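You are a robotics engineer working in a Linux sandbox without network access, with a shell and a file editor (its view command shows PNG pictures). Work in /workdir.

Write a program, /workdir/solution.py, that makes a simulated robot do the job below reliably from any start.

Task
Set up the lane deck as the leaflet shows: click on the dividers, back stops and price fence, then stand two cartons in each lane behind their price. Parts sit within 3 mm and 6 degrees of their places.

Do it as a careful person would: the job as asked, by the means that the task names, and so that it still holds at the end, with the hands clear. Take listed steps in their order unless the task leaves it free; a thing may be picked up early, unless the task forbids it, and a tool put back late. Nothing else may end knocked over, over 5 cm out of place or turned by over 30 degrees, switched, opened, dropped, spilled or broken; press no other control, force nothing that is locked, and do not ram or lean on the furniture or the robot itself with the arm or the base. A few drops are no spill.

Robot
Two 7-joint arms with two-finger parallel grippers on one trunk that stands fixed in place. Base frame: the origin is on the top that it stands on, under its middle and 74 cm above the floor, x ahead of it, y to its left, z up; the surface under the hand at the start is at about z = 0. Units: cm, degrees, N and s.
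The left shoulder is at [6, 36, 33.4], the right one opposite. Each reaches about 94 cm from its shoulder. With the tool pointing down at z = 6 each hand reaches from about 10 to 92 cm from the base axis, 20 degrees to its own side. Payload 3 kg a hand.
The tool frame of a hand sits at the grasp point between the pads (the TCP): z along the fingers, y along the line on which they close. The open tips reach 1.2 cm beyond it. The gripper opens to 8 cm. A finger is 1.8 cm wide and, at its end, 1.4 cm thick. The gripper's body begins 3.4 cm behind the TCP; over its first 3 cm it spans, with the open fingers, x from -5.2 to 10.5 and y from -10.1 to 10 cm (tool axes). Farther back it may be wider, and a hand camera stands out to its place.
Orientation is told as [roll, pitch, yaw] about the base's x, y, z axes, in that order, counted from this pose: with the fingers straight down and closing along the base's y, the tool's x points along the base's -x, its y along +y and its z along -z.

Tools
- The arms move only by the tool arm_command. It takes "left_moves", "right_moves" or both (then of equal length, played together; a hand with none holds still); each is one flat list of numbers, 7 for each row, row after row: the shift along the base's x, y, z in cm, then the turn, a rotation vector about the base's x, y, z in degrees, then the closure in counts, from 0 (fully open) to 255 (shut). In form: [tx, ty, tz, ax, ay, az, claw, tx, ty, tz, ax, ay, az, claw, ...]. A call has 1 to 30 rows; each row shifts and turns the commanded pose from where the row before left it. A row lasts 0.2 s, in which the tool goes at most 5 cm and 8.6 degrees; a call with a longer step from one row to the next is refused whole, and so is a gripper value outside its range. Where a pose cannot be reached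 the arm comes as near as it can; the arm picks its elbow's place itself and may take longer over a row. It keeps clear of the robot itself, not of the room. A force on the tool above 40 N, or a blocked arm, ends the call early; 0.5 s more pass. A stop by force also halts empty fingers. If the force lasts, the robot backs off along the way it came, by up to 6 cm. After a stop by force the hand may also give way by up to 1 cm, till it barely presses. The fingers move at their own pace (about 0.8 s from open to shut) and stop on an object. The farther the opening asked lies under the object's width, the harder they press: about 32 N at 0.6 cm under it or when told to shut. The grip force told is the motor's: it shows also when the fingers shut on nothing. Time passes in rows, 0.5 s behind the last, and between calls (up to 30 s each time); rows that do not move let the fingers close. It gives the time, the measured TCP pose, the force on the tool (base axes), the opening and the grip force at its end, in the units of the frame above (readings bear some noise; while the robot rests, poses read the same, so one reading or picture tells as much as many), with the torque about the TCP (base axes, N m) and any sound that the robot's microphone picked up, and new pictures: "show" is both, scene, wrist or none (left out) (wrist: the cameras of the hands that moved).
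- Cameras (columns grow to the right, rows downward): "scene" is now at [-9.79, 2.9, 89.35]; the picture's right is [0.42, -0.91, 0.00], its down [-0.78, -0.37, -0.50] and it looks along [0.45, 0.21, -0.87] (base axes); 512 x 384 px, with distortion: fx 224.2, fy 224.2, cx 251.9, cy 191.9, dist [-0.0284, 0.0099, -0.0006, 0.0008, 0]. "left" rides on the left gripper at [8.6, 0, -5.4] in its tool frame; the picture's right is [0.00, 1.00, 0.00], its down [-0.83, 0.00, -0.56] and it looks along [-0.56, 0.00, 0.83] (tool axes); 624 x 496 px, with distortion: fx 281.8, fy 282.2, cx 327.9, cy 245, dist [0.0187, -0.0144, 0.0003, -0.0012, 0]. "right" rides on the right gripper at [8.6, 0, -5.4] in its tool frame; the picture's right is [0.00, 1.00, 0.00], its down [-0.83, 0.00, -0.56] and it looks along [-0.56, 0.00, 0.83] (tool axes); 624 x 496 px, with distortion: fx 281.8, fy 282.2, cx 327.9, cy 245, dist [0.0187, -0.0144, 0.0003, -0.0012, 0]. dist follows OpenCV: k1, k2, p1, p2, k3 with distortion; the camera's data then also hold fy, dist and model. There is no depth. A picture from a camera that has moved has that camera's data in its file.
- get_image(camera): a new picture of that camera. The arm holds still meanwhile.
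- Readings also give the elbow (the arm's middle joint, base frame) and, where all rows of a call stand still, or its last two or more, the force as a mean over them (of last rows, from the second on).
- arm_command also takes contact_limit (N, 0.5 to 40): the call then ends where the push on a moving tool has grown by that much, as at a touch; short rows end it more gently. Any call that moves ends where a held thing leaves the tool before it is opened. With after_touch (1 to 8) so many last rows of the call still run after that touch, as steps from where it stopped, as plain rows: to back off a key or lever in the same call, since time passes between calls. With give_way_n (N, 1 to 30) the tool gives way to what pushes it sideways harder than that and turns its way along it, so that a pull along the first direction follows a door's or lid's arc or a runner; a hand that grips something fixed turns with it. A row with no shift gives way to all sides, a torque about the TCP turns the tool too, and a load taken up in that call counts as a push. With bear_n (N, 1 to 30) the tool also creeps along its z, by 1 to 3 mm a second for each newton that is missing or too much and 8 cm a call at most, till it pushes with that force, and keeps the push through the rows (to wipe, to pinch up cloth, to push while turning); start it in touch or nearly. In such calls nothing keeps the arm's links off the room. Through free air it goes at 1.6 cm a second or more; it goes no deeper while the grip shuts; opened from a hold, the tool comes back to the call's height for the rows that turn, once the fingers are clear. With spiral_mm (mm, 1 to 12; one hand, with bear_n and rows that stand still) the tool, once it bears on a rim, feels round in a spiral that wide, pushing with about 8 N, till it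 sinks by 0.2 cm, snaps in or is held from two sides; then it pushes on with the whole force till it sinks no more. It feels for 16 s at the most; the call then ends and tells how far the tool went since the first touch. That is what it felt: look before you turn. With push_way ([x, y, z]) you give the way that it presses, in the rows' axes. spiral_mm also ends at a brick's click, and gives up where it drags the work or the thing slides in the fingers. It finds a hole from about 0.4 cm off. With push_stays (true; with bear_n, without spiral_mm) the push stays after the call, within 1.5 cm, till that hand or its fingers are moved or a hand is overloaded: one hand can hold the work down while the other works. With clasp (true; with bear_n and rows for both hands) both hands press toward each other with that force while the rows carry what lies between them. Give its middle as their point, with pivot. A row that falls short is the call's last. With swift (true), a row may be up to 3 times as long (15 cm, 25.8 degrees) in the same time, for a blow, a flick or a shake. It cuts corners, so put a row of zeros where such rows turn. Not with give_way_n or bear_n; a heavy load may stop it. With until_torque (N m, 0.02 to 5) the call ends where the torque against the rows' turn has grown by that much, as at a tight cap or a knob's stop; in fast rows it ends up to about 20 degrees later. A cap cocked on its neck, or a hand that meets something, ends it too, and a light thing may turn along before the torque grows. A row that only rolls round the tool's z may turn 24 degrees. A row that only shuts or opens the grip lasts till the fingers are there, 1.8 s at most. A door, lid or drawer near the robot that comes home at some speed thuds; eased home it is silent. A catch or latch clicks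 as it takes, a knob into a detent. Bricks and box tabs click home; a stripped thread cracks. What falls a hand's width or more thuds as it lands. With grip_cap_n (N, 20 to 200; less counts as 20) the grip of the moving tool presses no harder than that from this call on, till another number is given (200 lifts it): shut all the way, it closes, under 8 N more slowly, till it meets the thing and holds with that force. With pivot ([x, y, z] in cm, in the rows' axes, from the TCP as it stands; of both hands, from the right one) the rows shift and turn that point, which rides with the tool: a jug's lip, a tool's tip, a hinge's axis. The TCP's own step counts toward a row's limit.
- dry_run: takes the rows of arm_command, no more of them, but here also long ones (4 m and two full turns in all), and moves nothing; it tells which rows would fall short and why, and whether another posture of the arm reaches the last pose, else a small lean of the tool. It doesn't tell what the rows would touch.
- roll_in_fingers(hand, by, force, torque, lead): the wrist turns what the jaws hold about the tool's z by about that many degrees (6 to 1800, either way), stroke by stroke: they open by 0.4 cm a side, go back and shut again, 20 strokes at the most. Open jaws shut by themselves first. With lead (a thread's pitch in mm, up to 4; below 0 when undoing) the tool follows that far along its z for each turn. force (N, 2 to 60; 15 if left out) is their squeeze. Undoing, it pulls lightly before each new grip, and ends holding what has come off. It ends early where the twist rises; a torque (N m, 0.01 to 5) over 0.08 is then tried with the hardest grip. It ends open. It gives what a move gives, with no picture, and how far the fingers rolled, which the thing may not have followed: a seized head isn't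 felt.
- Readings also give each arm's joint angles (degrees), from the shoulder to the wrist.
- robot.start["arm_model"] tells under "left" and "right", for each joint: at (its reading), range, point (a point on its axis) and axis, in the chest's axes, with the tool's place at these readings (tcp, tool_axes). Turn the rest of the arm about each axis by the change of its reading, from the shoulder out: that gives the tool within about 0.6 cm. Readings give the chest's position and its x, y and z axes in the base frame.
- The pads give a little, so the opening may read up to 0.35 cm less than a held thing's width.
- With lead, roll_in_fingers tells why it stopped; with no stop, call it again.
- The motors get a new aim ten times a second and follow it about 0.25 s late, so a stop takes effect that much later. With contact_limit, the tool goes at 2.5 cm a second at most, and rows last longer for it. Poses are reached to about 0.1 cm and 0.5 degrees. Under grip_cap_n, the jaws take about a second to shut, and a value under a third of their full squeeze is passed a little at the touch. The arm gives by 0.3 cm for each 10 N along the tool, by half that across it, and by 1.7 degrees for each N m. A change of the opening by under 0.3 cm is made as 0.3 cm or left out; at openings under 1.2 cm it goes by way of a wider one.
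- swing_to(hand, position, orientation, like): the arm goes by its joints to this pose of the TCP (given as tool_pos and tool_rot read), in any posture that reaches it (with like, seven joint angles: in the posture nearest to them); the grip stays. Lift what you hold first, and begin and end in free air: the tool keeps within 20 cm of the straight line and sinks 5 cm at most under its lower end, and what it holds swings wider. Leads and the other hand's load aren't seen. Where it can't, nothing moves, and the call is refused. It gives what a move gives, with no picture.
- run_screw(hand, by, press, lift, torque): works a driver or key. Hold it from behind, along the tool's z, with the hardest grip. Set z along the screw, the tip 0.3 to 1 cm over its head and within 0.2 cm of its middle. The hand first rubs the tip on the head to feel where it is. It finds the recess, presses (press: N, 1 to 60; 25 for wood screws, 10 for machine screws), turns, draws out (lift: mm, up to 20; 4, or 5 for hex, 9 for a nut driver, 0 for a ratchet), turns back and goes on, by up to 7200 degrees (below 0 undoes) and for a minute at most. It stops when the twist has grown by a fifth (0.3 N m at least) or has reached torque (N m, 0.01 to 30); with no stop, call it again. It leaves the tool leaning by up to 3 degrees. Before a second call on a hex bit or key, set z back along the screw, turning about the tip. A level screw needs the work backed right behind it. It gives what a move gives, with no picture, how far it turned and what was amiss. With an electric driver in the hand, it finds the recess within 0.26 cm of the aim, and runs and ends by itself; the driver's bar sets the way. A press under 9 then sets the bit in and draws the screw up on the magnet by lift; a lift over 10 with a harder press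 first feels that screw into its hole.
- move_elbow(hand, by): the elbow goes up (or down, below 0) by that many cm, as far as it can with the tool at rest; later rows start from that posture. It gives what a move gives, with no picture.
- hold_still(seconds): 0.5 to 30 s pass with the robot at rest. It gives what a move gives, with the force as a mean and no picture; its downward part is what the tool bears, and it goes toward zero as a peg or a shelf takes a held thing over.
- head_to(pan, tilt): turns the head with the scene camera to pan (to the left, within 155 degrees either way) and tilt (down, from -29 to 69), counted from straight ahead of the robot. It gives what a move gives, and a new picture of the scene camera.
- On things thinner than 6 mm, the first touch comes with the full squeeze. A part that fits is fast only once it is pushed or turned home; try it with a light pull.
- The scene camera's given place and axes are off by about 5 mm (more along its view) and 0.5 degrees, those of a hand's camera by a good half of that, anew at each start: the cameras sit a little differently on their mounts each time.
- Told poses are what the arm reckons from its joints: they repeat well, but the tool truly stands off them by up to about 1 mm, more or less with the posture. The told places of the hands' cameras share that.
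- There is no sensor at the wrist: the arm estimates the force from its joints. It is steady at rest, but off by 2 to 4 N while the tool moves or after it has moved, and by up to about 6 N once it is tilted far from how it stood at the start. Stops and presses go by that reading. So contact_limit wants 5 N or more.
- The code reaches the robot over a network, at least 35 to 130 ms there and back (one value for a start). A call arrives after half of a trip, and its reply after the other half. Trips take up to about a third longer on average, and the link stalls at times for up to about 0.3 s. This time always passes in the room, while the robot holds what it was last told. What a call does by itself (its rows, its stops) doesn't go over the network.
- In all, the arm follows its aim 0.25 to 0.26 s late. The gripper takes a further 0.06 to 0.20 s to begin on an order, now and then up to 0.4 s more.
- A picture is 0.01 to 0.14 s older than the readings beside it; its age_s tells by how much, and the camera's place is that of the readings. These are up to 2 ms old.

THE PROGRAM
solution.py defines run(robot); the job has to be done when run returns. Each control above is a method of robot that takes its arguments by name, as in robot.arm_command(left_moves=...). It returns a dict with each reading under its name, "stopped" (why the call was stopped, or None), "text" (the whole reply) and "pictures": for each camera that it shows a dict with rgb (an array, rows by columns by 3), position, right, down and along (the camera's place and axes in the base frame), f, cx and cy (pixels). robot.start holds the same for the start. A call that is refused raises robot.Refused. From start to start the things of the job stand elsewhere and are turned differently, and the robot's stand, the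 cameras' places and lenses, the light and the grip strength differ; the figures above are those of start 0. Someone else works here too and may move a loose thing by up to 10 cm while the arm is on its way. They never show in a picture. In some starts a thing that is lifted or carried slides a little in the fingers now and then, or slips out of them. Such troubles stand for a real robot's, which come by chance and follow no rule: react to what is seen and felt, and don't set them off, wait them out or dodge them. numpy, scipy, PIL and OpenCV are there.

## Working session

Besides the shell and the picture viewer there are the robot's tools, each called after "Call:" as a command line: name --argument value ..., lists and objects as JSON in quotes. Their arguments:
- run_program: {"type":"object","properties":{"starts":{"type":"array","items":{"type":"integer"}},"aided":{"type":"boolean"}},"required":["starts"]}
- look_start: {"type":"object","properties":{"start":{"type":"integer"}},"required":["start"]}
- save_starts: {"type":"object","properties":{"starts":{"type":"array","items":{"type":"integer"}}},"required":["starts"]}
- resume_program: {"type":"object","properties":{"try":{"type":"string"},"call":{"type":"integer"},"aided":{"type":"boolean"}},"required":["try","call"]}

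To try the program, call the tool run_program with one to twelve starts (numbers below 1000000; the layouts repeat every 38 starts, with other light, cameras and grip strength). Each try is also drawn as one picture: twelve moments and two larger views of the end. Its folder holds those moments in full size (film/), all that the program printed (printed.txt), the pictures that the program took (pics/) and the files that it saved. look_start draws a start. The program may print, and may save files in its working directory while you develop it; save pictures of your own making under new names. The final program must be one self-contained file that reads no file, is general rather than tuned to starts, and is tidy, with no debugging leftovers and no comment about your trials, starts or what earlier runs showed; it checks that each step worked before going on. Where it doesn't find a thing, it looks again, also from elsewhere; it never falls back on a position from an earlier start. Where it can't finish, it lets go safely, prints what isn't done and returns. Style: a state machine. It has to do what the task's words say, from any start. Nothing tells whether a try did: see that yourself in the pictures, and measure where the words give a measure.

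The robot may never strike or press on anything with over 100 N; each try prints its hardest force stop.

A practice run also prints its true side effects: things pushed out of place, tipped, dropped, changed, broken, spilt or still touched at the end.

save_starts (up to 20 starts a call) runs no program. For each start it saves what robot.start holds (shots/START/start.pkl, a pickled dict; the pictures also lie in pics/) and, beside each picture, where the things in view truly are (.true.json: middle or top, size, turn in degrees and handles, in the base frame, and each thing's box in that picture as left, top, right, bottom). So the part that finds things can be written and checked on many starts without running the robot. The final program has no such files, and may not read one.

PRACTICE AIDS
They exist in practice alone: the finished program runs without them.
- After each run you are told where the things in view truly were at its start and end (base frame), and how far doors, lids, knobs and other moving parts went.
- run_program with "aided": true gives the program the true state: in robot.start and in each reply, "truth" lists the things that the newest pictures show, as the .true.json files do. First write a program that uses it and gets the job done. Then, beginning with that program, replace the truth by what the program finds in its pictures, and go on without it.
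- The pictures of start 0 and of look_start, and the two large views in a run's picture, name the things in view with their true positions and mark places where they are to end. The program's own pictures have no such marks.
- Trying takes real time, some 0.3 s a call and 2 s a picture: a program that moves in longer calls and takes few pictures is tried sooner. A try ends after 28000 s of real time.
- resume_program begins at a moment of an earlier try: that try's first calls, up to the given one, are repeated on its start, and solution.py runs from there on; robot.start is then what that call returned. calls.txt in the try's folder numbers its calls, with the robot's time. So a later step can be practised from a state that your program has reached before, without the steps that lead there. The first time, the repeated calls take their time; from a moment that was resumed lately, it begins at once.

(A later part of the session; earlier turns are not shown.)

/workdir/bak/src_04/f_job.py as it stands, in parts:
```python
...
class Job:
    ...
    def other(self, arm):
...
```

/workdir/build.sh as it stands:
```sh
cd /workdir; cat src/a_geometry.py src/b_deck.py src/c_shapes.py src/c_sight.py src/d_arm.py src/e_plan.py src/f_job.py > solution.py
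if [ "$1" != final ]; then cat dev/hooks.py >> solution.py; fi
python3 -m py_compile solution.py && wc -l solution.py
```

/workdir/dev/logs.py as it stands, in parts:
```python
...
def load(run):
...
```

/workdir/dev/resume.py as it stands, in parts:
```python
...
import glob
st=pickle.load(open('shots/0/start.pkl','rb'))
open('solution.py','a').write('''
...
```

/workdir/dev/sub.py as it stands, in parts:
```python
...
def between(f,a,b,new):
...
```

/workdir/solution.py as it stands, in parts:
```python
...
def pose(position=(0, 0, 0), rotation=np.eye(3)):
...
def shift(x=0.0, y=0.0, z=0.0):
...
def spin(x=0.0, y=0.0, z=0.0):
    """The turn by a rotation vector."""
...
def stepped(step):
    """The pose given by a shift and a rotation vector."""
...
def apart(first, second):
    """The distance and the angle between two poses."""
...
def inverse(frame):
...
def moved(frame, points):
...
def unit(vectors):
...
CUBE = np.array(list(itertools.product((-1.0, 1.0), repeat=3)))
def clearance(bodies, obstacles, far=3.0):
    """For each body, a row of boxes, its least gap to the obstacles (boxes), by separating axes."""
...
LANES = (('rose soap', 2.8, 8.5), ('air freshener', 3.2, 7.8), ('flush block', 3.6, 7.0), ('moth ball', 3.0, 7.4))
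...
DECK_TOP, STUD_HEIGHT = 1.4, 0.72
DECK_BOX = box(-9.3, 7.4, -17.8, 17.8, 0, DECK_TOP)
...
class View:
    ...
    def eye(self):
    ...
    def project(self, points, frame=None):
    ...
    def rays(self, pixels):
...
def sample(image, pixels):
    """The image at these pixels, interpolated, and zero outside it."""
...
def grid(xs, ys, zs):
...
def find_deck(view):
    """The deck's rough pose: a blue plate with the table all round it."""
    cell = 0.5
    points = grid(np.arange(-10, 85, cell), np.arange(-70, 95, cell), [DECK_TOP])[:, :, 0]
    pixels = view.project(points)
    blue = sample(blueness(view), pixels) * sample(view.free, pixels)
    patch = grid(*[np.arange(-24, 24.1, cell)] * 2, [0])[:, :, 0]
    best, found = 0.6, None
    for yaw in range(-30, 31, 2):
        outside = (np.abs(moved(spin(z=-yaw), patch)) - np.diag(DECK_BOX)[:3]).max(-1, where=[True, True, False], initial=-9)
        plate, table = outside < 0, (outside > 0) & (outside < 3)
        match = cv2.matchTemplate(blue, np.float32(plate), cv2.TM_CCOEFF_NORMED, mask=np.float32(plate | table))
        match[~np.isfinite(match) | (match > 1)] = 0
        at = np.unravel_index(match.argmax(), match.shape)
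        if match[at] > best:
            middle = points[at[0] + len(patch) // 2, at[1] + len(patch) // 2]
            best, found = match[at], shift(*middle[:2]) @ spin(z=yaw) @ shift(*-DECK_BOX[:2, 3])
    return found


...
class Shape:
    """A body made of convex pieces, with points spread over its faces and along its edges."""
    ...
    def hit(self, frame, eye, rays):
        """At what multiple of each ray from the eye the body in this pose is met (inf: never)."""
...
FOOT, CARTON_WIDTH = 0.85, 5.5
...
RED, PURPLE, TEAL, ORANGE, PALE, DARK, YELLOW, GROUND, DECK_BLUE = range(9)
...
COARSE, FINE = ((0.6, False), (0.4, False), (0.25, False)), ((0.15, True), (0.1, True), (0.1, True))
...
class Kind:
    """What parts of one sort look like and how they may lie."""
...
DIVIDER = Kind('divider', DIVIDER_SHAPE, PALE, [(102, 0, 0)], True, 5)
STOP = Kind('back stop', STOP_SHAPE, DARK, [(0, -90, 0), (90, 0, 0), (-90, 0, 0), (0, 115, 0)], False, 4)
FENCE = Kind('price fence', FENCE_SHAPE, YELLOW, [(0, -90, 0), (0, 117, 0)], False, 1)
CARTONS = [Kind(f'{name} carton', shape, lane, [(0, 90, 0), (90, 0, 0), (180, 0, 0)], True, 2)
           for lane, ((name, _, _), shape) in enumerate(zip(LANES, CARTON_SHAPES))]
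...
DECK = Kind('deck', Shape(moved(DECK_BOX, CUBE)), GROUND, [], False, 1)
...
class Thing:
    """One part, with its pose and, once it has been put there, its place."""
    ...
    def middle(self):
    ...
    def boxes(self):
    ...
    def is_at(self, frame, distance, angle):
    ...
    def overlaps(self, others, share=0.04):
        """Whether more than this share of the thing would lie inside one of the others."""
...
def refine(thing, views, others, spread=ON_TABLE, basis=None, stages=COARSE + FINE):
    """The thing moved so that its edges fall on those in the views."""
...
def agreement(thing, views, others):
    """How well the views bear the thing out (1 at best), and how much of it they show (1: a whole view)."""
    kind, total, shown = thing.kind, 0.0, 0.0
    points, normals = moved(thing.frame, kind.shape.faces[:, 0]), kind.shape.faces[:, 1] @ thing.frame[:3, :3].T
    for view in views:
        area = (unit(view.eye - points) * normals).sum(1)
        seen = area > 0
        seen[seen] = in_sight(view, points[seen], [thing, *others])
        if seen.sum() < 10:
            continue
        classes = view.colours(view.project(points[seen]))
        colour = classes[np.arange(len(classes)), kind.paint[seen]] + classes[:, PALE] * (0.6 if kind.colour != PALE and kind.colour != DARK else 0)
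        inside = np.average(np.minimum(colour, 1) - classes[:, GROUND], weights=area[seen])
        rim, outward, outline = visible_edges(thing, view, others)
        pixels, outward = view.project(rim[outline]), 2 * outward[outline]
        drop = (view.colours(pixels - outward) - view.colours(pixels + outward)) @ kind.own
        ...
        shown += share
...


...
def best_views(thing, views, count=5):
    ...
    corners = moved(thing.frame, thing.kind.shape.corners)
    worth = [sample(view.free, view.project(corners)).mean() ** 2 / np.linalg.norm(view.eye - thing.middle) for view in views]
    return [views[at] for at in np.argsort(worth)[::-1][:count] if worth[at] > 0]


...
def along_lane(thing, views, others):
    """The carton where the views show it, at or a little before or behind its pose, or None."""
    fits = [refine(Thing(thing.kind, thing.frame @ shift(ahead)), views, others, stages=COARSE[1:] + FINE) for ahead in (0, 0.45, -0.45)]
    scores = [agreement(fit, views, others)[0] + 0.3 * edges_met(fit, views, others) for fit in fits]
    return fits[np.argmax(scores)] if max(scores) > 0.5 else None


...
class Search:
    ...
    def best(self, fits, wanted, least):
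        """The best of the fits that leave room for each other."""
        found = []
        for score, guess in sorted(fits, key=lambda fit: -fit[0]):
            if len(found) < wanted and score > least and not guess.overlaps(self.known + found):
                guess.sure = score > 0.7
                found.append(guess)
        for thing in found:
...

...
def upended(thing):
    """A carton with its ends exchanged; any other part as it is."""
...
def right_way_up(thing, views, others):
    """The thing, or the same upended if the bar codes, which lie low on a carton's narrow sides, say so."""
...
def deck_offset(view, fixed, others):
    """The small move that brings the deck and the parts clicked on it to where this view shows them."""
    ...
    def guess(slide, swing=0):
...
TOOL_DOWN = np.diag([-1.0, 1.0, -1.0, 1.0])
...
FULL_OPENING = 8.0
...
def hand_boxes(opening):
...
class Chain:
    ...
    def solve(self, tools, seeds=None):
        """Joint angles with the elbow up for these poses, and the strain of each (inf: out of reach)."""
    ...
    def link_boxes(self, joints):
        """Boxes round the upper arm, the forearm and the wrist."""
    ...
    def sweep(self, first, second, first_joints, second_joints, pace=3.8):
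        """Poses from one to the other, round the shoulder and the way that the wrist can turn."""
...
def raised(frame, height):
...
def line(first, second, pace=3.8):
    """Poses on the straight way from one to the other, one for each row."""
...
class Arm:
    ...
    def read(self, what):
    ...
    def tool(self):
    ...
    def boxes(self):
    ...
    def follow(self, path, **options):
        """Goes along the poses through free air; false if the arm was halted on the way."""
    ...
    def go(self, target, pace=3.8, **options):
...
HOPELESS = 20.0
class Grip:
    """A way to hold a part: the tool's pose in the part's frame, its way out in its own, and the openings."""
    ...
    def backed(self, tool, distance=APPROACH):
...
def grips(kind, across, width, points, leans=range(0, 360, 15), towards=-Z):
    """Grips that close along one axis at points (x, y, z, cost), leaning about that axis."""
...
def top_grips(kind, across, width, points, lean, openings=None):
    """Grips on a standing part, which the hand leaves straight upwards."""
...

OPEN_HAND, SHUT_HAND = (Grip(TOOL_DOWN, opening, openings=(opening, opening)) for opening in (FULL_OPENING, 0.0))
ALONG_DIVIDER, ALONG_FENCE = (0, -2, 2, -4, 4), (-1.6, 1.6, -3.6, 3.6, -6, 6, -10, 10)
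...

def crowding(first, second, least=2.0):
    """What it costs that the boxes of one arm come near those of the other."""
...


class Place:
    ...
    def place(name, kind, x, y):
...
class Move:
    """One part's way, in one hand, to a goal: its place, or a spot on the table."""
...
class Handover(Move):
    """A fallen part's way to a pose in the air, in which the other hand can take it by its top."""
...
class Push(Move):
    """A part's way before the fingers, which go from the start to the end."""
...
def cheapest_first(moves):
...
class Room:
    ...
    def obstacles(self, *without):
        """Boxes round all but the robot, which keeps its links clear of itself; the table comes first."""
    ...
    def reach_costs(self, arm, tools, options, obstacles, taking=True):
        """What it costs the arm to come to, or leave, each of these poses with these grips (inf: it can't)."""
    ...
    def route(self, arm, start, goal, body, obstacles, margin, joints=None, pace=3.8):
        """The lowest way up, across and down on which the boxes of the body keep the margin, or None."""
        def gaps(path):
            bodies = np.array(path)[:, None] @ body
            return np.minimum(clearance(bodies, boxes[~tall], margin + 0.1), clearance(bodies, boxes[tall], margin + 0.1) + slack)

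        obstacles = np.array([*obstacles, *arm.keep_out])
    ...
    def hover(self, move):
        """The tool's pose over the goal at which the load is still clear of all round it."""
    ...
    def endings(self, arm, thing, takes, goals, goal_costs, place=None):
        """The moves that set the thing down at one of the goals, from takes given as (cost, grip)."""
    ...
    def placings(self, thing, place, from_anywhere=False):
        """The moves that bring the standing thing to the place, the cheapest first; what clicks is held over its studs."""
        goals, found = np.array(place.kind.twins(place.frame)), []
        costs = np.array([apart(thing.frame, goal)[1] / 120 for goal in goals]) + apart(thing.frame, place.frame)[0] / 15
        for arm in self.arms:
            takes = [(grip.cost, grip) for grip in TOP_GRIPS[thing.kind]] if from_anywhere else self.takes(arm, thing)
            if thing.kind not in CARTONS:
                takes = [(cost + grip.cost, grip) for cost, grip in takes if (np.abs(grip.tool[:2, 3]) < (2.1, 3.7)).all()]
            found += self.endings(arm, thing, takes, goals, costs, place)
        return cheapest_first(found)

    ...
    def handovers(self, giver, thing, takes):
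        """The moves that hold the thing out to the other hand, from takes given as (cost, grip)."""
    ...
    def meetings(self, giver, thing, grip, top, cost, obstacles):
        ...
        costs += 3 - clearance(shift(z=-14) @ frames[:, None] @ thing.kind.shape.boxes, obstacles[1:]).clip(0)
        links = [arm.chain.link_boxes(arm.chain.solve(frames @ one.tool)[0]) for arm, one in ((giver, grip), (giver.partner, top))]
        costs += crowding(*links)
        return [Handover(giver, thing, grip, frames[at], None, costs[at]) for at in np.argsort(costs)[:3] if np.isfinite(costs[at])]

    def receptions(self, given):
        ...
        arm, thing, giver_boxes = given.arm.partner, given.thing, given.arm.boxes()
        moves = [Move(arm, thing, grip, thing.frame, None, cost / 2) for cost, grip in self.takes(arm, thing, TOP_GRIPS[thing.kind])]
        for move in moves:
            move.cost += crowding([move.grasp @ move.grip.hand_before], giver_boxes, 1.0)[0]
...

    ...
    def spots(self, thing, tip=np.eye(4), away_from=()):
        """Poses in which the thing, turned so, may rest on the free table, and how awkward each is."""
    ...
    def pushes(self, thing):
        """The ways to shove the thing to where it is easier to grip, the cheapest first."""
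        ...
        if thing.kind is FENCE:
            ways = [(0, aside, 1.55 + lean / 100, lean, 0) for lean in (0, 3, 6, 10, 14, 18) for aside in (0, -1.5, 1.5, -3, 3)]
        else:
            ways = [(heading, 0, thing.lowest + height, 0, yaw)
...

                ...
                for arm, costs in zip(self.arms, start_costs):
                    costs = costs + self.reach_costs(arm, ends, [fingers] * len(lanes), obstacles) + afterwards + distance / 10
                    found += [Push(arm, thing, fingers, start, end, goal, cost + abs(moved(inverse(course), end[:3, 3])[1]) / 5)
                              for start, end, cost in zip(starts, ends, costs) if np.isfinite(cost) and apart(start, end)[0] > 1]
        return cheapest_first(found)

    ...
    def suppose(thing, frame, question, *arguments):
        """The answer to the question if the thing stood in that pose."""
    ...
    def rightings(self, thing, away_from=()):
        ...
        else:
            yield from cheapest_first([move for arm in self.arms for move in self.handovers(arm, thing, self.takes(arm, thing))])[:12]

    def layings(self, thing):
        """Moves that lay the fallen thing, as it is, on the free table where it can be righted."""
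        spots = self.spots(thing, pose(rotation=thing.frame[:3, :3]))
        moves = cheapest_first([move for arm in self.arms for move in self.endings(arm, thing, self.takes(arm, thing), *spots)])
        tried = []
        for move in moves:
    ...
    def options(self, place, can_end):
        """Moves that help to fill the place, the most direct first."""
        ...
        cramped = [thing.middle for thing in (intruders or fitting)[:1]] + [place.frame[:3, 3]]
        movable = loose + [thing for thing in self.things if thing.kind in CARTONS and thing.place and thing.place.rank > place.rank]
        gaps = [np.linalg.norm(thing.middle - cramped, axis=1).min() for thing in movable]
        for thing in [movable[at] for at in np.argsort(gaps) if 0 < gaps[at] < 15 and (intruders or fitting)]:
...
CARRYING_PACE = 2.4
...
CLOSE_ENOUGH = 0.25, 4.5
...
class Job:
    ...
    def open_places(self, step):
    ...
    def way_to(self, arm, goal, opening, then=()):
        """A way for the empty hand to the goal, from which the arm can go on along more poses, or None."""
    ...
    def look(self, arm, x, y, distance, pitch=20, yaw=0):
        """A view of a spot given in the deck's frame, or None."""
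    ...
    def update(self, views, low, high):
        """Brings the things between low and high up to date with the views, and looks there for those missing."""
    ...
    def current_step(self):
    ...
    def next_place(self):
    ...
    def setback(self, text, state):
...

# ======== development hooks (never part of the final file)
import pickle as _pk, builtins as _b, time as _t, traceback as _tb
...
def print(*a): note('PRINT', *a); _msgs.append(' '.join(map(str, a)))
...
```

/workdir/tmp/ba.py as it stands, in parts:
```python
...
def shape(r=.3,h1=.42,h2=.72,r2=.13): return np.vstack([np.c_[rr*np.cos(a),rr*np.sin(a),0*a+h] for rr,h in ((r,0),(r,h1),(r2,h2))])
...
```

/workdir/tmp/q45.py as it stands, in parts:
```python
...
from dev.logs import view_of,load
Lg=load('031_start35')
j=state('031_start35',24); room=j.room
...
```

```bash
cd /workdir && cat > tmp/e12.py <<'EOF'
from dev.sub import *
R = {}
def rep(f, n, text, upto=None): R.setdefault(f, []).append((n, upto or n, text))
rep(B,95,'''        outside = (np.abs(moved(spin(z=-yaw), patch)) - np.diag(DECK_BOX)[:3])[..., :2].max(-1)''')
rep(B,109,'''    points = grid(np.arange(-16, 16, cell), np.arange(-24, 24, cell), [DECK_TOP + 0.3])[:, :, 0]
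    pixels = view.project(moved(deck, points))''')
rep(B,133,'''        within = min(left, top) >= 0 and right <= view.size[0] and bottom <= view.size[1]
        if not (within and view.free[top:bottom, left:right].all()):''')
rep(B,141,'''            triples = match[row, column - 1:column + 2], match[row - 1:row + 2, column]
            peak = [(a - c) / (a - 2 * b + c) / 2 for a, b, c in triples]''')
rep(S,161,'''        near = [other for other in others
                if np.linalg.norm(self.middle - other.middle) < self.kind.shape.radius + other.kind.shape.radius]
        depths = [other.kind.shape.depth(moved(inverse(other.frame), inner)) for other in near]
        return any((depth > 0.25 * (other.kind is DECK)).mean() > share for other, depth in zip(near, depths))''',162)
rep(S,187,'''    outward = view.project(points + 0.05 * (first + second)) - pixels
    normals *= np.where((outward * normals).sum(1) < 0, -1, 1)[:, None]
    beyond = view.rays(pixels + 1.2 * normals)
    outline = np.isinf(thing.kind.shape.hit(thing.frame, view.eye, beyond)) & ~facing[keep].all(1)''',188)
rep(S,229,'''            pixels = view.project(points)
            slopes = [((view.project(moved(basis @ stepped(small), local)) - pixels) * normals).sum(1) * 100''')
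rep(S,260,'''        colour = classes[np.arange(len(classes)), kind.paint[seen]]
        colour = colour + classes[:, PALE] * (0 if kind.colour in (PALE, DARK) else 0.6)''')
rep(S,285,'''    worth = [sample(view.free, view.project(corners)).mean() ** 2 / np.linalg.norm(view.eye - thing.middle)
             for view in views]''')
rep(S,306,'''    fits = [refine(Thing(thing.kind, thing.frame @ shift(ahead)), views, others, stages=COARSE[1:] + FINE)
            for ahead in (0, 0.45, -0.45)]''')
rep(S,326,'''    """For each cell over a piece of the table, its colours in the views: new ones, and those of what is behind."""''')
rep(S,347,'''        in_favour = np.einsum('...c,c', self.new, colours, dtype=np.float32)
        return (in_favour - 2 * against) / (self.new.sum(-1, np.float32) + against + 128)''')
rep(S,365,'''        points = self.probes @ frames[..., :3, :3].swapaxes(-1, -2) + frames[..., None, :3, 3]
        cells = np.round(points / self.volume.CELL)''')
rep(S,422,'''            taken = [one.frame for other in guesses for one in (other, upended(other))]
            if not any(guess.is_at(other, 1.5, 25) for other in taken) and not guess.overlaps(self.known, 0.2):''',423)
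rep(S,428,'''        """The guess fitted to the views, and its score; pale and dark parts need edges, as the room is so too."""''')
rep(S,444,'''            others = self.known + [other for other in found if other is not thing]
            thing.frame = right_way_up(thing, self.views, others).frame''')
rep(S,486,'''        heights = np.array((0.3, 0.5, 1.5, 1.7)) * thing.kind.shape.middle[2]
        patches = grid((-0.8, 0, 0.8), [side * (CARTON_WIDTH / 2 + 0.01)], heights)''')
rep(S,490,'''            hues = sample(view.tones, view.project(points))[:, 1:] - (0.08, 0)
            chroma = np.linalg.norm(hues, axis=1).reshape(3, 2, 2).mean((0, 2))''')
rep(S,535,'''    """The held thing where the views show it, or None; it may have sunk between the pads, or swung."""''')
rep(A,60,'''            angle = angles[:, index]
            turn = turn @ (np.eye(3) + np.sin(angle) * cross + (1 - np.cos(angle)) * (cross @ cross))''')
rep(A,179,'''        shape = Shape(*(moved(part, CUBE) for part in hand_boxes(self.opening)))
        return Thing(Kind('hand', shape, PALE, [], False, 1), self.tool)''')
rep(A,216,'''                placed, turned = (self.tool if off else self.aim for off in (distance > 0.07, angle > 0.55))
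                self.aim = pose(placed[:3, 3], turned[:3, :3])''')
rep(P,38,'''    def slant(grip):
        return math.degrees(math.acos(min(1, -grip.tool[2, 2])))

    return [Grip(grip.tool, width, grip.cost + (slant(grip) / 30) ** 2, grip.tool[2, :3], openings)''')
rep(P,177,'''        everything = *self.things, *self.fixtures, *self.trunk, Thing(DECK, self.deck)
        return [other for other in everything if other not in without]''')
rep(P,201,'''                whole = np.concatenate([links, poses[:, None] @ hands[left]], 1)
                costs[left] += (6 - clearance(whole, cramping, far=6)) / 3''')
rep(P,211,'''            return np.minimum(clearance(bodies, boxes[~tall], margin + 0.1),
                              clearance(bodies, boxes[tall], margin + 0.1) + slack)''')
rep(P,237,'''        bodies = [raised(move.goal, height) @ move.thing.kind.shape.boxes for height in heights]
        gaps = clearance(bodies, self.obstacles(move.thing))''')
rep(P,254,'''            leaving = self.reach_costs(arm, goals @ grip.tool, [grip] * len(goals), self.obstacles(thing), False)
            found += [Move(arm, thing, grip, goal, place, total)
                      for goal, total in zip(goals, cost + goal_costs + leaving) if np.isfinite(total)]''',255)
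rep(P,260,'''        found = []
        for arm in self.arms:
            takes = [(cost, grip) for cost, grip in self.takes(arm, thing, options) if grip.stands]
            found += self.endings(arm, thing, takes, goals, goal_costs)
        return found''',261)
rep(P,264,'''        """The moves that bring the standing thing to the place, the cheapest first; what clicks is held centrally."""''')
rep(P,266,'''        costs = np.array([apart(thing.frame, goal)[1] / 120 for goal in goals])
        costs += apart(thing.frame, place.frame)[0] / 15''')
rep(P,270,'''                takes = [(cost + grip.cost, grip) for cost, grip in takes
                         if (np.abs(grip.tool[:2, 3]) < (2.1, 3.7)).all()]''')
rep(P,284,'''        lasts = self.placings(thing, place, True)[:40] if len(frames) else []
        for last in itertools.islice(filter(can_end, lasts), 12):
            tools = frames @ last.grip.tool
            taking = self.reach_costs(last.arm, tools, [last.grip] * len(frames), self.obstacles(thing))''',285)
rep(P,313,'''        downs = [unit(between + bias * top.tool[:3, 2]) for bias in (0, 1)]
        tips = [pose(rotation=Rotation.align_vectors([-Z], [down])[0].as_matrix()) for down in downs]''')
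rep(P,316,'''        points = grid((26, 36, 44), (-12, 0, 12), (14, 20)).reshape(-1, 3)
        frames = np.array([shift(*point) @ turn for point in points for turn in turns])
        costs = cost + frames[:, 2, 3] / 6
        costs += self.reach_costs(giver, frames @ grip.tool, [grip] * len(frames), obstacles, False)''',317)
rep(P,323,'''        links = [arm.chain.link_boxes(arm.chain.solve(frames @ one.tool)[0])
                 for arm, one in ((giver, grip), (giver.partner, top))]''')
rep(P,325,'''        return [Handover(giver, thing, grip, frames[at], None, costs[at])
                for at in np.argsort(costs)[:3] if np.isfinite(costs[at])]''')
rep(P,330,'''        moves = [Move(arm, thing, grip, thing.frame, None, cost / 2)
                 for cost, grip in self.takes(arm, thing, TOP_GRIPS[thing.kind])]''')
rep(P,342,'''        spots = grid((-14, -6, 2, 9, 12, 15), range(-42, 43, 6), range(-180, 180, 45)).reshape(-1, 3)''')
rep(P,344,'''        obstacles = [*self.obstacles(thing)[1:], *self.trunk_boxes]
        gaps = clearance(frames[:, None] @ thing.kind.shape.boxes, obstacles, far=6)''')
rep(P,358,'''            ways = [(0, aside, 1.55 + lean / 100, lean, 0)
                    for lean in (0, 3, 6, 10, 14, 18) for aside in (0, -1.5, 1.5, -3, 3)]''')
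rep(P,368,'''                boxes = frame @ thing.kind.shape.boxes
                gaps = [clearance(lane[:, None] @ fingers.hand_before, boxes, 1) for lane in lanes]''')
rep(P,374,'''            if not np.isfinite(start_costs).any():
                continue
            for distance in np.arange(1.5, 12, 0.5 if thing.kind is FENCE else 1.5):''')
rep(P,380,'''                takes = [take for arm in self.arms for take in self.suppose(thing, goal, self.takes, arm, thing)]
                afterwards = min([HOPELESS, *(cost for cost, _ in takes)]) + distance / 10
                off_middle = np.abs(moved(inverse(course), ends[:, :3, 3])[:, 1]) / 5''')
rep(P,382,'''                    costs = costs + self.reach_costs(arm, ends, [fingers] * len(lanes), obstacles)
                    found += [Push(arm, thing, fingers, start, end, goal, cost)
                              for start, end, cost in zip(starts, ends, costs + afterwards + off_middle)
                              if np.isfinite(cost) and apart(start, end)[0] > 1]''',384)
rep(P,402,'''            yield from cheapest_first([move for arm in self.arms
                                       for move in self.handovers(arm, thing, self.takes(arm, thing))])[:12]''')
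rep(P,407,'''        moves = cheapest_first([move for arm in self.arms
                                for move in self.endings(arm, thing, self.takes(arm, thing), *spots)])''')
rep(P,410,'''            known = any(np.less(apart(move.goal, goal), (15, 30)).all() for goal in [thing.frame, *tried])
            if len(tried) < 8 and not known:''')
rep(P,413,'''                    yield from [other for other in moves if np.allclose(other.goal, move.goal)][:3]''')
rep(P,424,'''        over_deck, needed = [self.deck @ DECK_BOX @ np.diag((1, 1, 12, 1))], place.frame @ place.kind.shape.boxes
        on_deck = [thing for thing in loose if clearance([thing.boxes], over_deck)[0] < 0]
        intruders = [thing for thing in on_deck if clearance([thing.boxes], needed)[0] < 0.1]''',425)
rep(P,446,'''        movable = loose + [thing for thing in self.things
                           if thing.kind in CARTONS and thing.place and thing.place.rank > place.rank]''')
rep(P,463,'''            spots = self.spots(thing, pose(rotation=tip[:3, :3]), avoided)
            yield from cheapest_first(self.endings(arm, thing, takes, *spots))[:10]''')
rep(P,474,'''        gaps = clearance(tools[:, None] @ hand_boxes(FULL_OPENING), [*self.obstacles(), *self.trunk_boxes])
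        costs[gaps < 2.5] = np.inf''')
rep(J,102,'''            tolerance = CLOSE_ENOUGH if thing.in_lane else (0.35, 5)
            if thing.place and score > 0.2 and seen.is_at(thing.place.frame, *tolerance):''')
rep(J,124,'''        places = self.open_places(self.current_step())
        return max(places, key=lambda place: any(map(place.just_missed_by, self.room.things)))''')
rep(J,140,'''            across = arm.chain.sweep(high, arm.rest, arm.joints, arm.chain.solve([arm.rest])[0][0])
            arm.follow(line(arm.tool, high) + across)''')
rep(J,193,'''        sides = (34, 30, 0), (28, -5, 90), (28, -5, 10), (28, -5, -70), (28, -5, -150)
        views = list(filter(None, [self.look(arm, min(x, 20), y, distance, pitch, yaw * arm.side)
                                   for distance, pitch, yaw in sides]))''',194)
rep(J,247,'''                return self.setback(f'the {place.name} may stand a little off: no room to grip it', self.choose)''')
rep(J,284,'''        then = [move.grasp] * 3 + onward + [ending] * 3
        return bool(self.way_to(arm, move.grip.backed(move.grasp), move.grip.before, then))''')
rep(J,315,'''        arrived = (arm.go(move.grip.backed(move.grasp, 3), 1.0, contact_limit=8)
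                   and arm.go(move.grasp, 0.5, contact_limit=8))''')
rep(J,380,'''        obstacles = room.obstacles(move.thing)
        return room.route(arm, arm.tool, room.hover(move), move.body, obstacles, 1.0, arm.joints, CARRYING_PACE)''')
rep(J,407,'''            loose = [seen, *(other for other in others if other not in fixed)]
            move.target = deck_offset(view, fixed, loose) @ move.target''')
rep(J,491,'''            if all(arm.go(raised(target, over), 0.5, contact_limit=7) for over in (height, 1.2)):''')
for f, items in R.items():
    L = open(f).read().split('\n')
    for n, m, text in sorted(items, reverse=True):
        assert any(len(l) > 120 for l in L[n-1:m]), (f, n)
        L[n-1:m] = text.split('\n')
    open(f, 'w').write('\n'.join(L))
between(P, 'OPEN_HAND, SHUT_HAND', 'def crowding', '''def divider_grips():
    """The grips on a standing divider, and those on one that lies anyhow."""
    middles, along = (0, -2, 2, -4, 4), (0, -2, 2, -4, 4, -5.5, 5.5)
    top = [(x, 0, z, abs(x) / 2 + z - 3.1) for x in middles for z in (3.1, 3.6, 4.1)]
    anyhow = grips(DIVIDER, Y, 0.3, [(x, 0, z, abs(x) / 8 + z / 2 - 1.3) for x in along for z in (2.6, 3.6)])
    anyhow += grips(DIVIDER, Y, 1.6, [(x, 0, z, 0.5 - z) for x in along for z in (0.3, -0.4)])
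    for side in (1, -1):
        ledge = [(x, 1.5 * side, FOOT / 2, 1) for x in (*middles, -5.2, 5.2)]
        anyhow += grips(DIVIDER, Z, FOOT, ledge, [0], -side * Y)
    return top_grips(DIVIDER, Y, 0.3, top, 45), anyhow


def stop_grips():
    """The grips on a standing back stop, and those on one that lies anyhow."""
    top = top_grips(STOP, X, 0.4, [(-1.1, 0, 5.0, 0), (-1.1, 0, 5.5, 0.4)], 30)
    top += top_grips(STOP, Y, 4.2, [(-1.1, 0, 5.4, 1.0), (-1.1, 0, 5.8, 1.4)], 45)
    anyhow = grips(STOP, X, 0.4, [(-1.1, y, z, 0) for y in (0, -1.4, 1.4) for z in (4.6, 5.2)])
    anyhow += grips(STOP, Y, 4.2, [(0.4, 0, 0.4, 0), (1.0, 0, 0.4, 0.4), (-0.7, 0, 0.6, 0.2), (-1.4, 0, 0.6, 0.5),
                                   (-1.1, 0, 3, 1), (-1.1, 0, 5, 1)])
    anyhow += grips(STOP, Z, FOOT, [(0.8, y, FOOT / 2, 0.5) for y in (-1.6, 1.6)], towards=-X)
    return top, anyhow


def fence_grips():
    """The grips on the standing fence, and those on it when it lies anyhow."""
    along, slope = (-1.6, 1.6, -3.6, 3.6, -6, 6, -10, 10), spin(y=27)[:3, :3]
    top = [(-0.65, y, z, z - 2.9 + abs(y) / 4) for y in along for z in (2.9, 3.4, 3.9)]
    anyhow = grips(FENCE, X, 0.3, [(-0.65, y, z, abs(y) / 4 + z - 2.6) for y in along for z in (2.6, 3.6)])
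    anyhow += grips(FENCE, Z, FOOT, [(x, y, FOOT / 2, abs(y) / 4) for x in (0.9, 1.2) for y in along], towards=-X)
    anyhow += grips(FENCE, X, 1.6, [(0, y, z, abs(y) / 4 + 0.5 - z) for y in along for z in (0.3, -0.4)])
    anyhow += grips(FENCE, Z, 3.4, [(x, y, 1.7, abs(y) / 4 + 1) for x in (-0.7, -1.3) for y in along], (-15, 0, 15), X)
    anyhow += grips(FENCE, slope[2], 3.75, [(-0.95, y, 1.21, abs(y) / 4 + 2) for y in along], [0], slope[0])
    return top_grips(FENCE, X, 0.3, top, 30), anyhow


def carton_grips(kind):
    """The grips on a standing carton, and those on one that lies anyhow."""
    depth, width, height = np.ptp(kind.shape.corners, axis=0)
    top = top_grips(kind, Y, width, [(0, 0, height - down, 1.3 - down) for down in (1.3, 0.7, 0.2, -0.1)], 45)
    top += top_grips(kind, X, depth, [(0, 0, height - down, 2.3 - down) for down in (1.3, 0.0)], 45)
    top += top_grips(kind, Y, width, [(0, 0, height + 0.1, 6)], 30, (width + 0.6,) * 2)
    levels = 0.9, height / 2, height - 0.9
    anyhow = grips(kind, Y, width, [(x * depth, 0, z, abs(x)) for x in (0, -0.25, 0.25, -0.5, 0.5) for z in levels])
    anyhow += grips(kind, X, depth, [(0, y, z, abs(y) / 6) for y in (0, -1.7, 1.7) for z in levels])
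    return top, anyhow


OPEN_HAND, SHUT_HAND = (Grip(TOOL_DOWN, opening, openings=(opening, opening)) for opening in (FULL_OPENING, 0.0))
GRIPS = {DIVIDER: divider_grips(), STOP: stop_grips(), FENCE: fence_grips()}
GRIPS.update({kind: carton_grips(kind) for kind in CARTONS})
TOP_GRIPS, ALL_GRIPS = ({kind: both[at] for kind, both in GRIPS.items()} for at in (0, 1))
NUDGE_GRIPS = {kind: top_grips(kind, Y, CARTON_WIDTH, [(0, 0, height + 0.4, 0)], 30, (CARTON_WIDTH + 0.65,) * 2)
               for kind, (_, _, height) in zip(CARTONS, LANES)}


''')
EOF
cp solution.py tmp/old_solution.py; python3 -m tmp.e12 && sh build.sh && awk 'length>120 {print FILENAME":"FNR": "$0}' src/*.py; cat dev/mock.py dev/st.py dev/logs.py
```

```text
2367 solution.py
from dev.common import *
load_src(globals(),['a_geometry','b_deck','c_shapes','c_sight','d_arm','e_plan','f_job'])
KK={k.name:k for k in [*KINDS,LEAFLET,DECK,ARM_FOOT,HEAD_POLE]}
class Mock:
    class Refused(Exception): pass
    def __init__(s,start=0):
        s.start=L('/workdir/shots/%d/start.pkl'%start); s.rows=0
    def put(s,arm,tool,seed=None):
        q=arm.chain.solve([tool],seed)[0][0]; n=arm.name
        return {n+'_tool_pos':tool[:3,3].tolist(),n+'_tool_rot':Rotation.from_matrix((tool@TOOL_DOWN)[:3,:3]).as_euler('xyz',degrees=True).tolist(),n+'_joint angles':q.tolist(),'stopped':None,'text':''}
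    def arm_command(s,**kw):
        arm=s.job.arms['right_moves' in kw]; rows=np.reshape(kw[arm.name+'_moves'],(-1,7)); t=arm.aim
        for r in rows: t=pose(t[:3,3]+r[:3],(spin(*r[3:6])@t)[:3,:3])
        s.rows+=len(rows)
        return {**s.put(arm,t),arm.name+'_gripper_width':8*(1-rows[-1,6]/255)}
    def dry_run(s,**kw): return {'text':'every row is in reach'}
    def swing_to(s,**kw): return {}
def job_of(deck,things,start=0):
    r=Mock(start); j=Job(r); r.job=j; j.room=Room(j.arms,deck); j.steps=leaflet_steps(deck); P={p.name:p for s in j.steps for p in s}
    for n,f,pl in things:
        t=Thing(KK[n],f); t.place=P.get(pl)
        if t.kind in KINDS: j.room.things.append(t)
        elif t.kind is LEAFLET: j.room.fixtures.append(t)
    j.room.clutter=[deck@box(-30,39,-130,-52,0,20)]
    for a in j.arms: j.readings.update(r.put(a,a.rest)); a.aim=a.tool
    return j
from dev.mock import *
import time
np.set_printoptions(suppress=True,linewidth=220,precision=2)
def state(run,i,start=None):
    S=L('/workdir/runs/%s/states.pkl'%run); s=S[i]
    j=job_of(s['deck'],s['things'],0); j.room.clutter=s['clutter']; j.readings.update(s['readings'])
    for a in j.arms: a.aim=a.tool
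    return j
def show(j):
    r=j.room
    for t in r.others():
        f=inverse(r.deck)@t.frame
        print('%-22s'%t.kind.name,moved(inverse(r.deck),t.middle),'base',t.middle[:2],'yaw %.0f'%np.degrees(np.arctan2(f[1,0],f[0,0])),'z',f[2,:3],t.place and t.place.name or '')
    for c in r.clutter:
        c=inverse(r.deck)@c; print('clutter',c[:3,3],np.abs(c[:3,:3]).sum(1))
def desc(m): return '%s %s %s %s -> %s %s grip %s w%.1f z%s cost %.1f'%(type(m).__name__,m.arm.name,m.thing.kind.name,m.thing.middle,m.place and m.place.name,m.goal[:3,3],m.grip.tool[:3,3],m.grip.width,m.grip.tool[:3,2],m.cost)
from dev.common import *
load_src(globals(),['a_geometry','b_deck','c_shapes','c_sight','d_arm'])
KK={k.name:k for k in [*KINDS,LEAFLET,DECK,ARM_FOOT,HEAD_POLE]}
TN={'lane divider':DIVIDER,'back stop':STOP,'price fence':FENCE,**{k.name:k for k in CARTONS}}
PAL=np.array([(255,0,0),(160,0,255),(0,200,200),(255,140,0),(255,255,255),(0,90,0),(255,255,0),(70,70,110)],np.float32)
def load(run):
    return L(glob.glob('/workdir/runs/%s/log.pkl'%run)[0])
def view_of(e,mount=None,table=None,deck=None):
    p=dict(e['pic']); p['rgb']=cv2.imdecode(p['rgb'],1)
    v=View(p,e['mount'] if mount is None else mount,e['tool']@hand_boxes(e['opening'])[:7] if e['name']!='scene' else ())
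    t=e['table'] if table is None else table
    if t is not None: classify(v,t,e['deck'] if deck is None else deck)
    return v
def things_of(e): return [Thing(KK[n],f) for n,f,_ in e['things']]
def truth(e):
    t=e.get('truth') or []
    return t.get('things',[]) if isinstance(t,dict) else t
def draw(v,things,s=1,others=()):
    im=np.uint8(cv2.resize(v.rgb,None,fx=s,fy=s,interpolation=cv2.INTER_CUBIC).clip(0,255)).copy()
    for t in things:
        p,n,o=visible_edges(t,v,[x for x in list(things)+list(others) if x is not t])
        for u,k in zip((v.project(p)+.5)*s-.5,o): cv2.circle(im,tuple(np.int32(np.round(u*16))),8,(0,255,0) if k else (255,0,255),-1,cv2.LINE_AA,4)
    return im
def cls(v): return v.classes@PAL/255
```

```bash
cd /workdir && cat dev/common.py && cat > tmp/q47.py <<'EOF'
import pickle, numpy as np, itertools, cv2, time
def mod(p):
    g={}; s=open(p).read(); exec(s[:s.index('# ======== development hooks')],g); return g
O,N=mod('tmp/old_solution.py'),mod('solution.py')
for name in ('TOP_GRIPS','ALL_GRIPS','NUDGE_GRIPS'):
    a={k.name:v for k,v in O[name].items()}; b={k.name:v for k,v in N[name].items()}
    for k in a:
        ok=len(a[k])==len(b[k]) and all(np.allclose(x.tool,y.tool) and np.allclose([x.cost,x.width,x.before,x.after],[y.cost,y.width,y.before,y.after]) for x,y in zip(a[k],b[k]))
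        if not ok: print(name,k,len(a[k]),len(b[k]),'DIFF')
start=pickle.load(open('shots/0/start.pkl','rb'))
class R: 
    Refused=Exception
R.start=start
def job(G,s):
    KK={k.name:k for k in [*G['KINDS'],G['LEAFLET']]}
    j=G['Job'](R); j.room=G['Room'](j.arms,s['deck']); j.steps=G['leaflet_steps'](s['deck']); P={p.name:p for x in j.steps for p in x}
    for n,f,pl in s['things']:
        if n in KK:
            t=G['Thing'](KK[n],f); t.place=P.get(pl); (j.room.fixtures if n=='leaflet' else j.room.things).append(t)
    j.room.clutter=s['clutter']; j.readings.update(s['readings'])
    for a in j.arms: a.aim=a.tool
    return j
def sig(ms): return np.array([[m.cost,*m.goal[:3,3],*m.grip.tool[:3,3]] for m in ms])
for run in ('033_start59','033_start62','031_start35'):
    S=pickle.load(open('runs/%s/states.pkl'%run,'rb'))
    for i,s in enumerate(S):
        if s['name']!='choose': continue
        out=[]
        for G in (O,N):
            j=job(G,s)
            if not j.current_step(): continue
            lying=[t for t in j.room.things if not t.upright]
            if not(lying or i%6==0): continue
            ms=list(itertools.islice(j.room.options(j.next_place(),lambda m:True),45))
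            if i==0:
                f=[t for t in j.room.things if t.kind.name=='price fence'][0]; ms+=j.room.pushes(f)[:10]
            for t in lying: ms+=j.room.pushes(t)[:5]+list(itertools.islice(j.room.layings(t),3))
            out.append(sig(ms))
        if out: print(run,i,out[0].shape,out[0].shape==out[1].shape and np.allclose(*out))
EOF
time python3 -m tmp.q47
```

```text
import pickle,glob,time,sys,os
def load_src(g,parts):
    for f in parts: exec(compile(open('/workdir/src/%s.py'%f).read(),f,'exec'),g)
    g['np'].set_printoptions(suppress=True,linewidth=200,precision=2)
def L(f): return pickle.load(open(f,'rb'))
def mont(ims,cols,scale=1,out='/workdir/tmp/m.png'):
    import cv2,numpy as np
    ims=[cv2.resize(np.uint8(np.clip(i,0,255)),None,fx=scale,fy=scale,interpolation=cv2.INTER_AREA if scale<1 else cv2.INTER_CUBIC) for i in ims]
    ims=[i if i.ndim==3 else np.dstack([i]*3) for i in ims]
    h=max(i.shape[0] for i in ims);w=max(i.shape[1] for i in ims)
    ims=[cv2.copyMakeBorder(i,0,h-i.shape[0],0,w-i.shape[1],0) for i in ims]
    while len(ims)%cols: ims.append(np.zeros_like(ims[0]))
    cv2.imwrite(out,np.vstack([np.hstack(ims[i:i+cols]) for i in range(0,len(ims),cols)])[:,:,::-1])
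033_start59 0 (55, 7) True
033_start59 3 (50, 7) True
033_start59 4 (53, 7) True
033_start59 6 (45, 7) True
033_start59 12 (45, 7) True
033_start59 18 (45, 7) True
033_start59 24 (45, 7) True
033_start62 0 (55, 7) True
033_start62 12 (45, 7) True
033_start62 18 (45, 7) True
033_start62 24 (45, 7) True
031_start35 0 (55, 7) True
031_start35 6 (45, 7) True
031_start35 12 (45, 7) True
031_start35 18 (45, 7) True
031_start35 30 (45, 7) True
031_start35 36 (45, 7) True
031_start35 42 (45, 7) True
real	6m37.267s
user	6m32.209s
sys	0m3.603s
```

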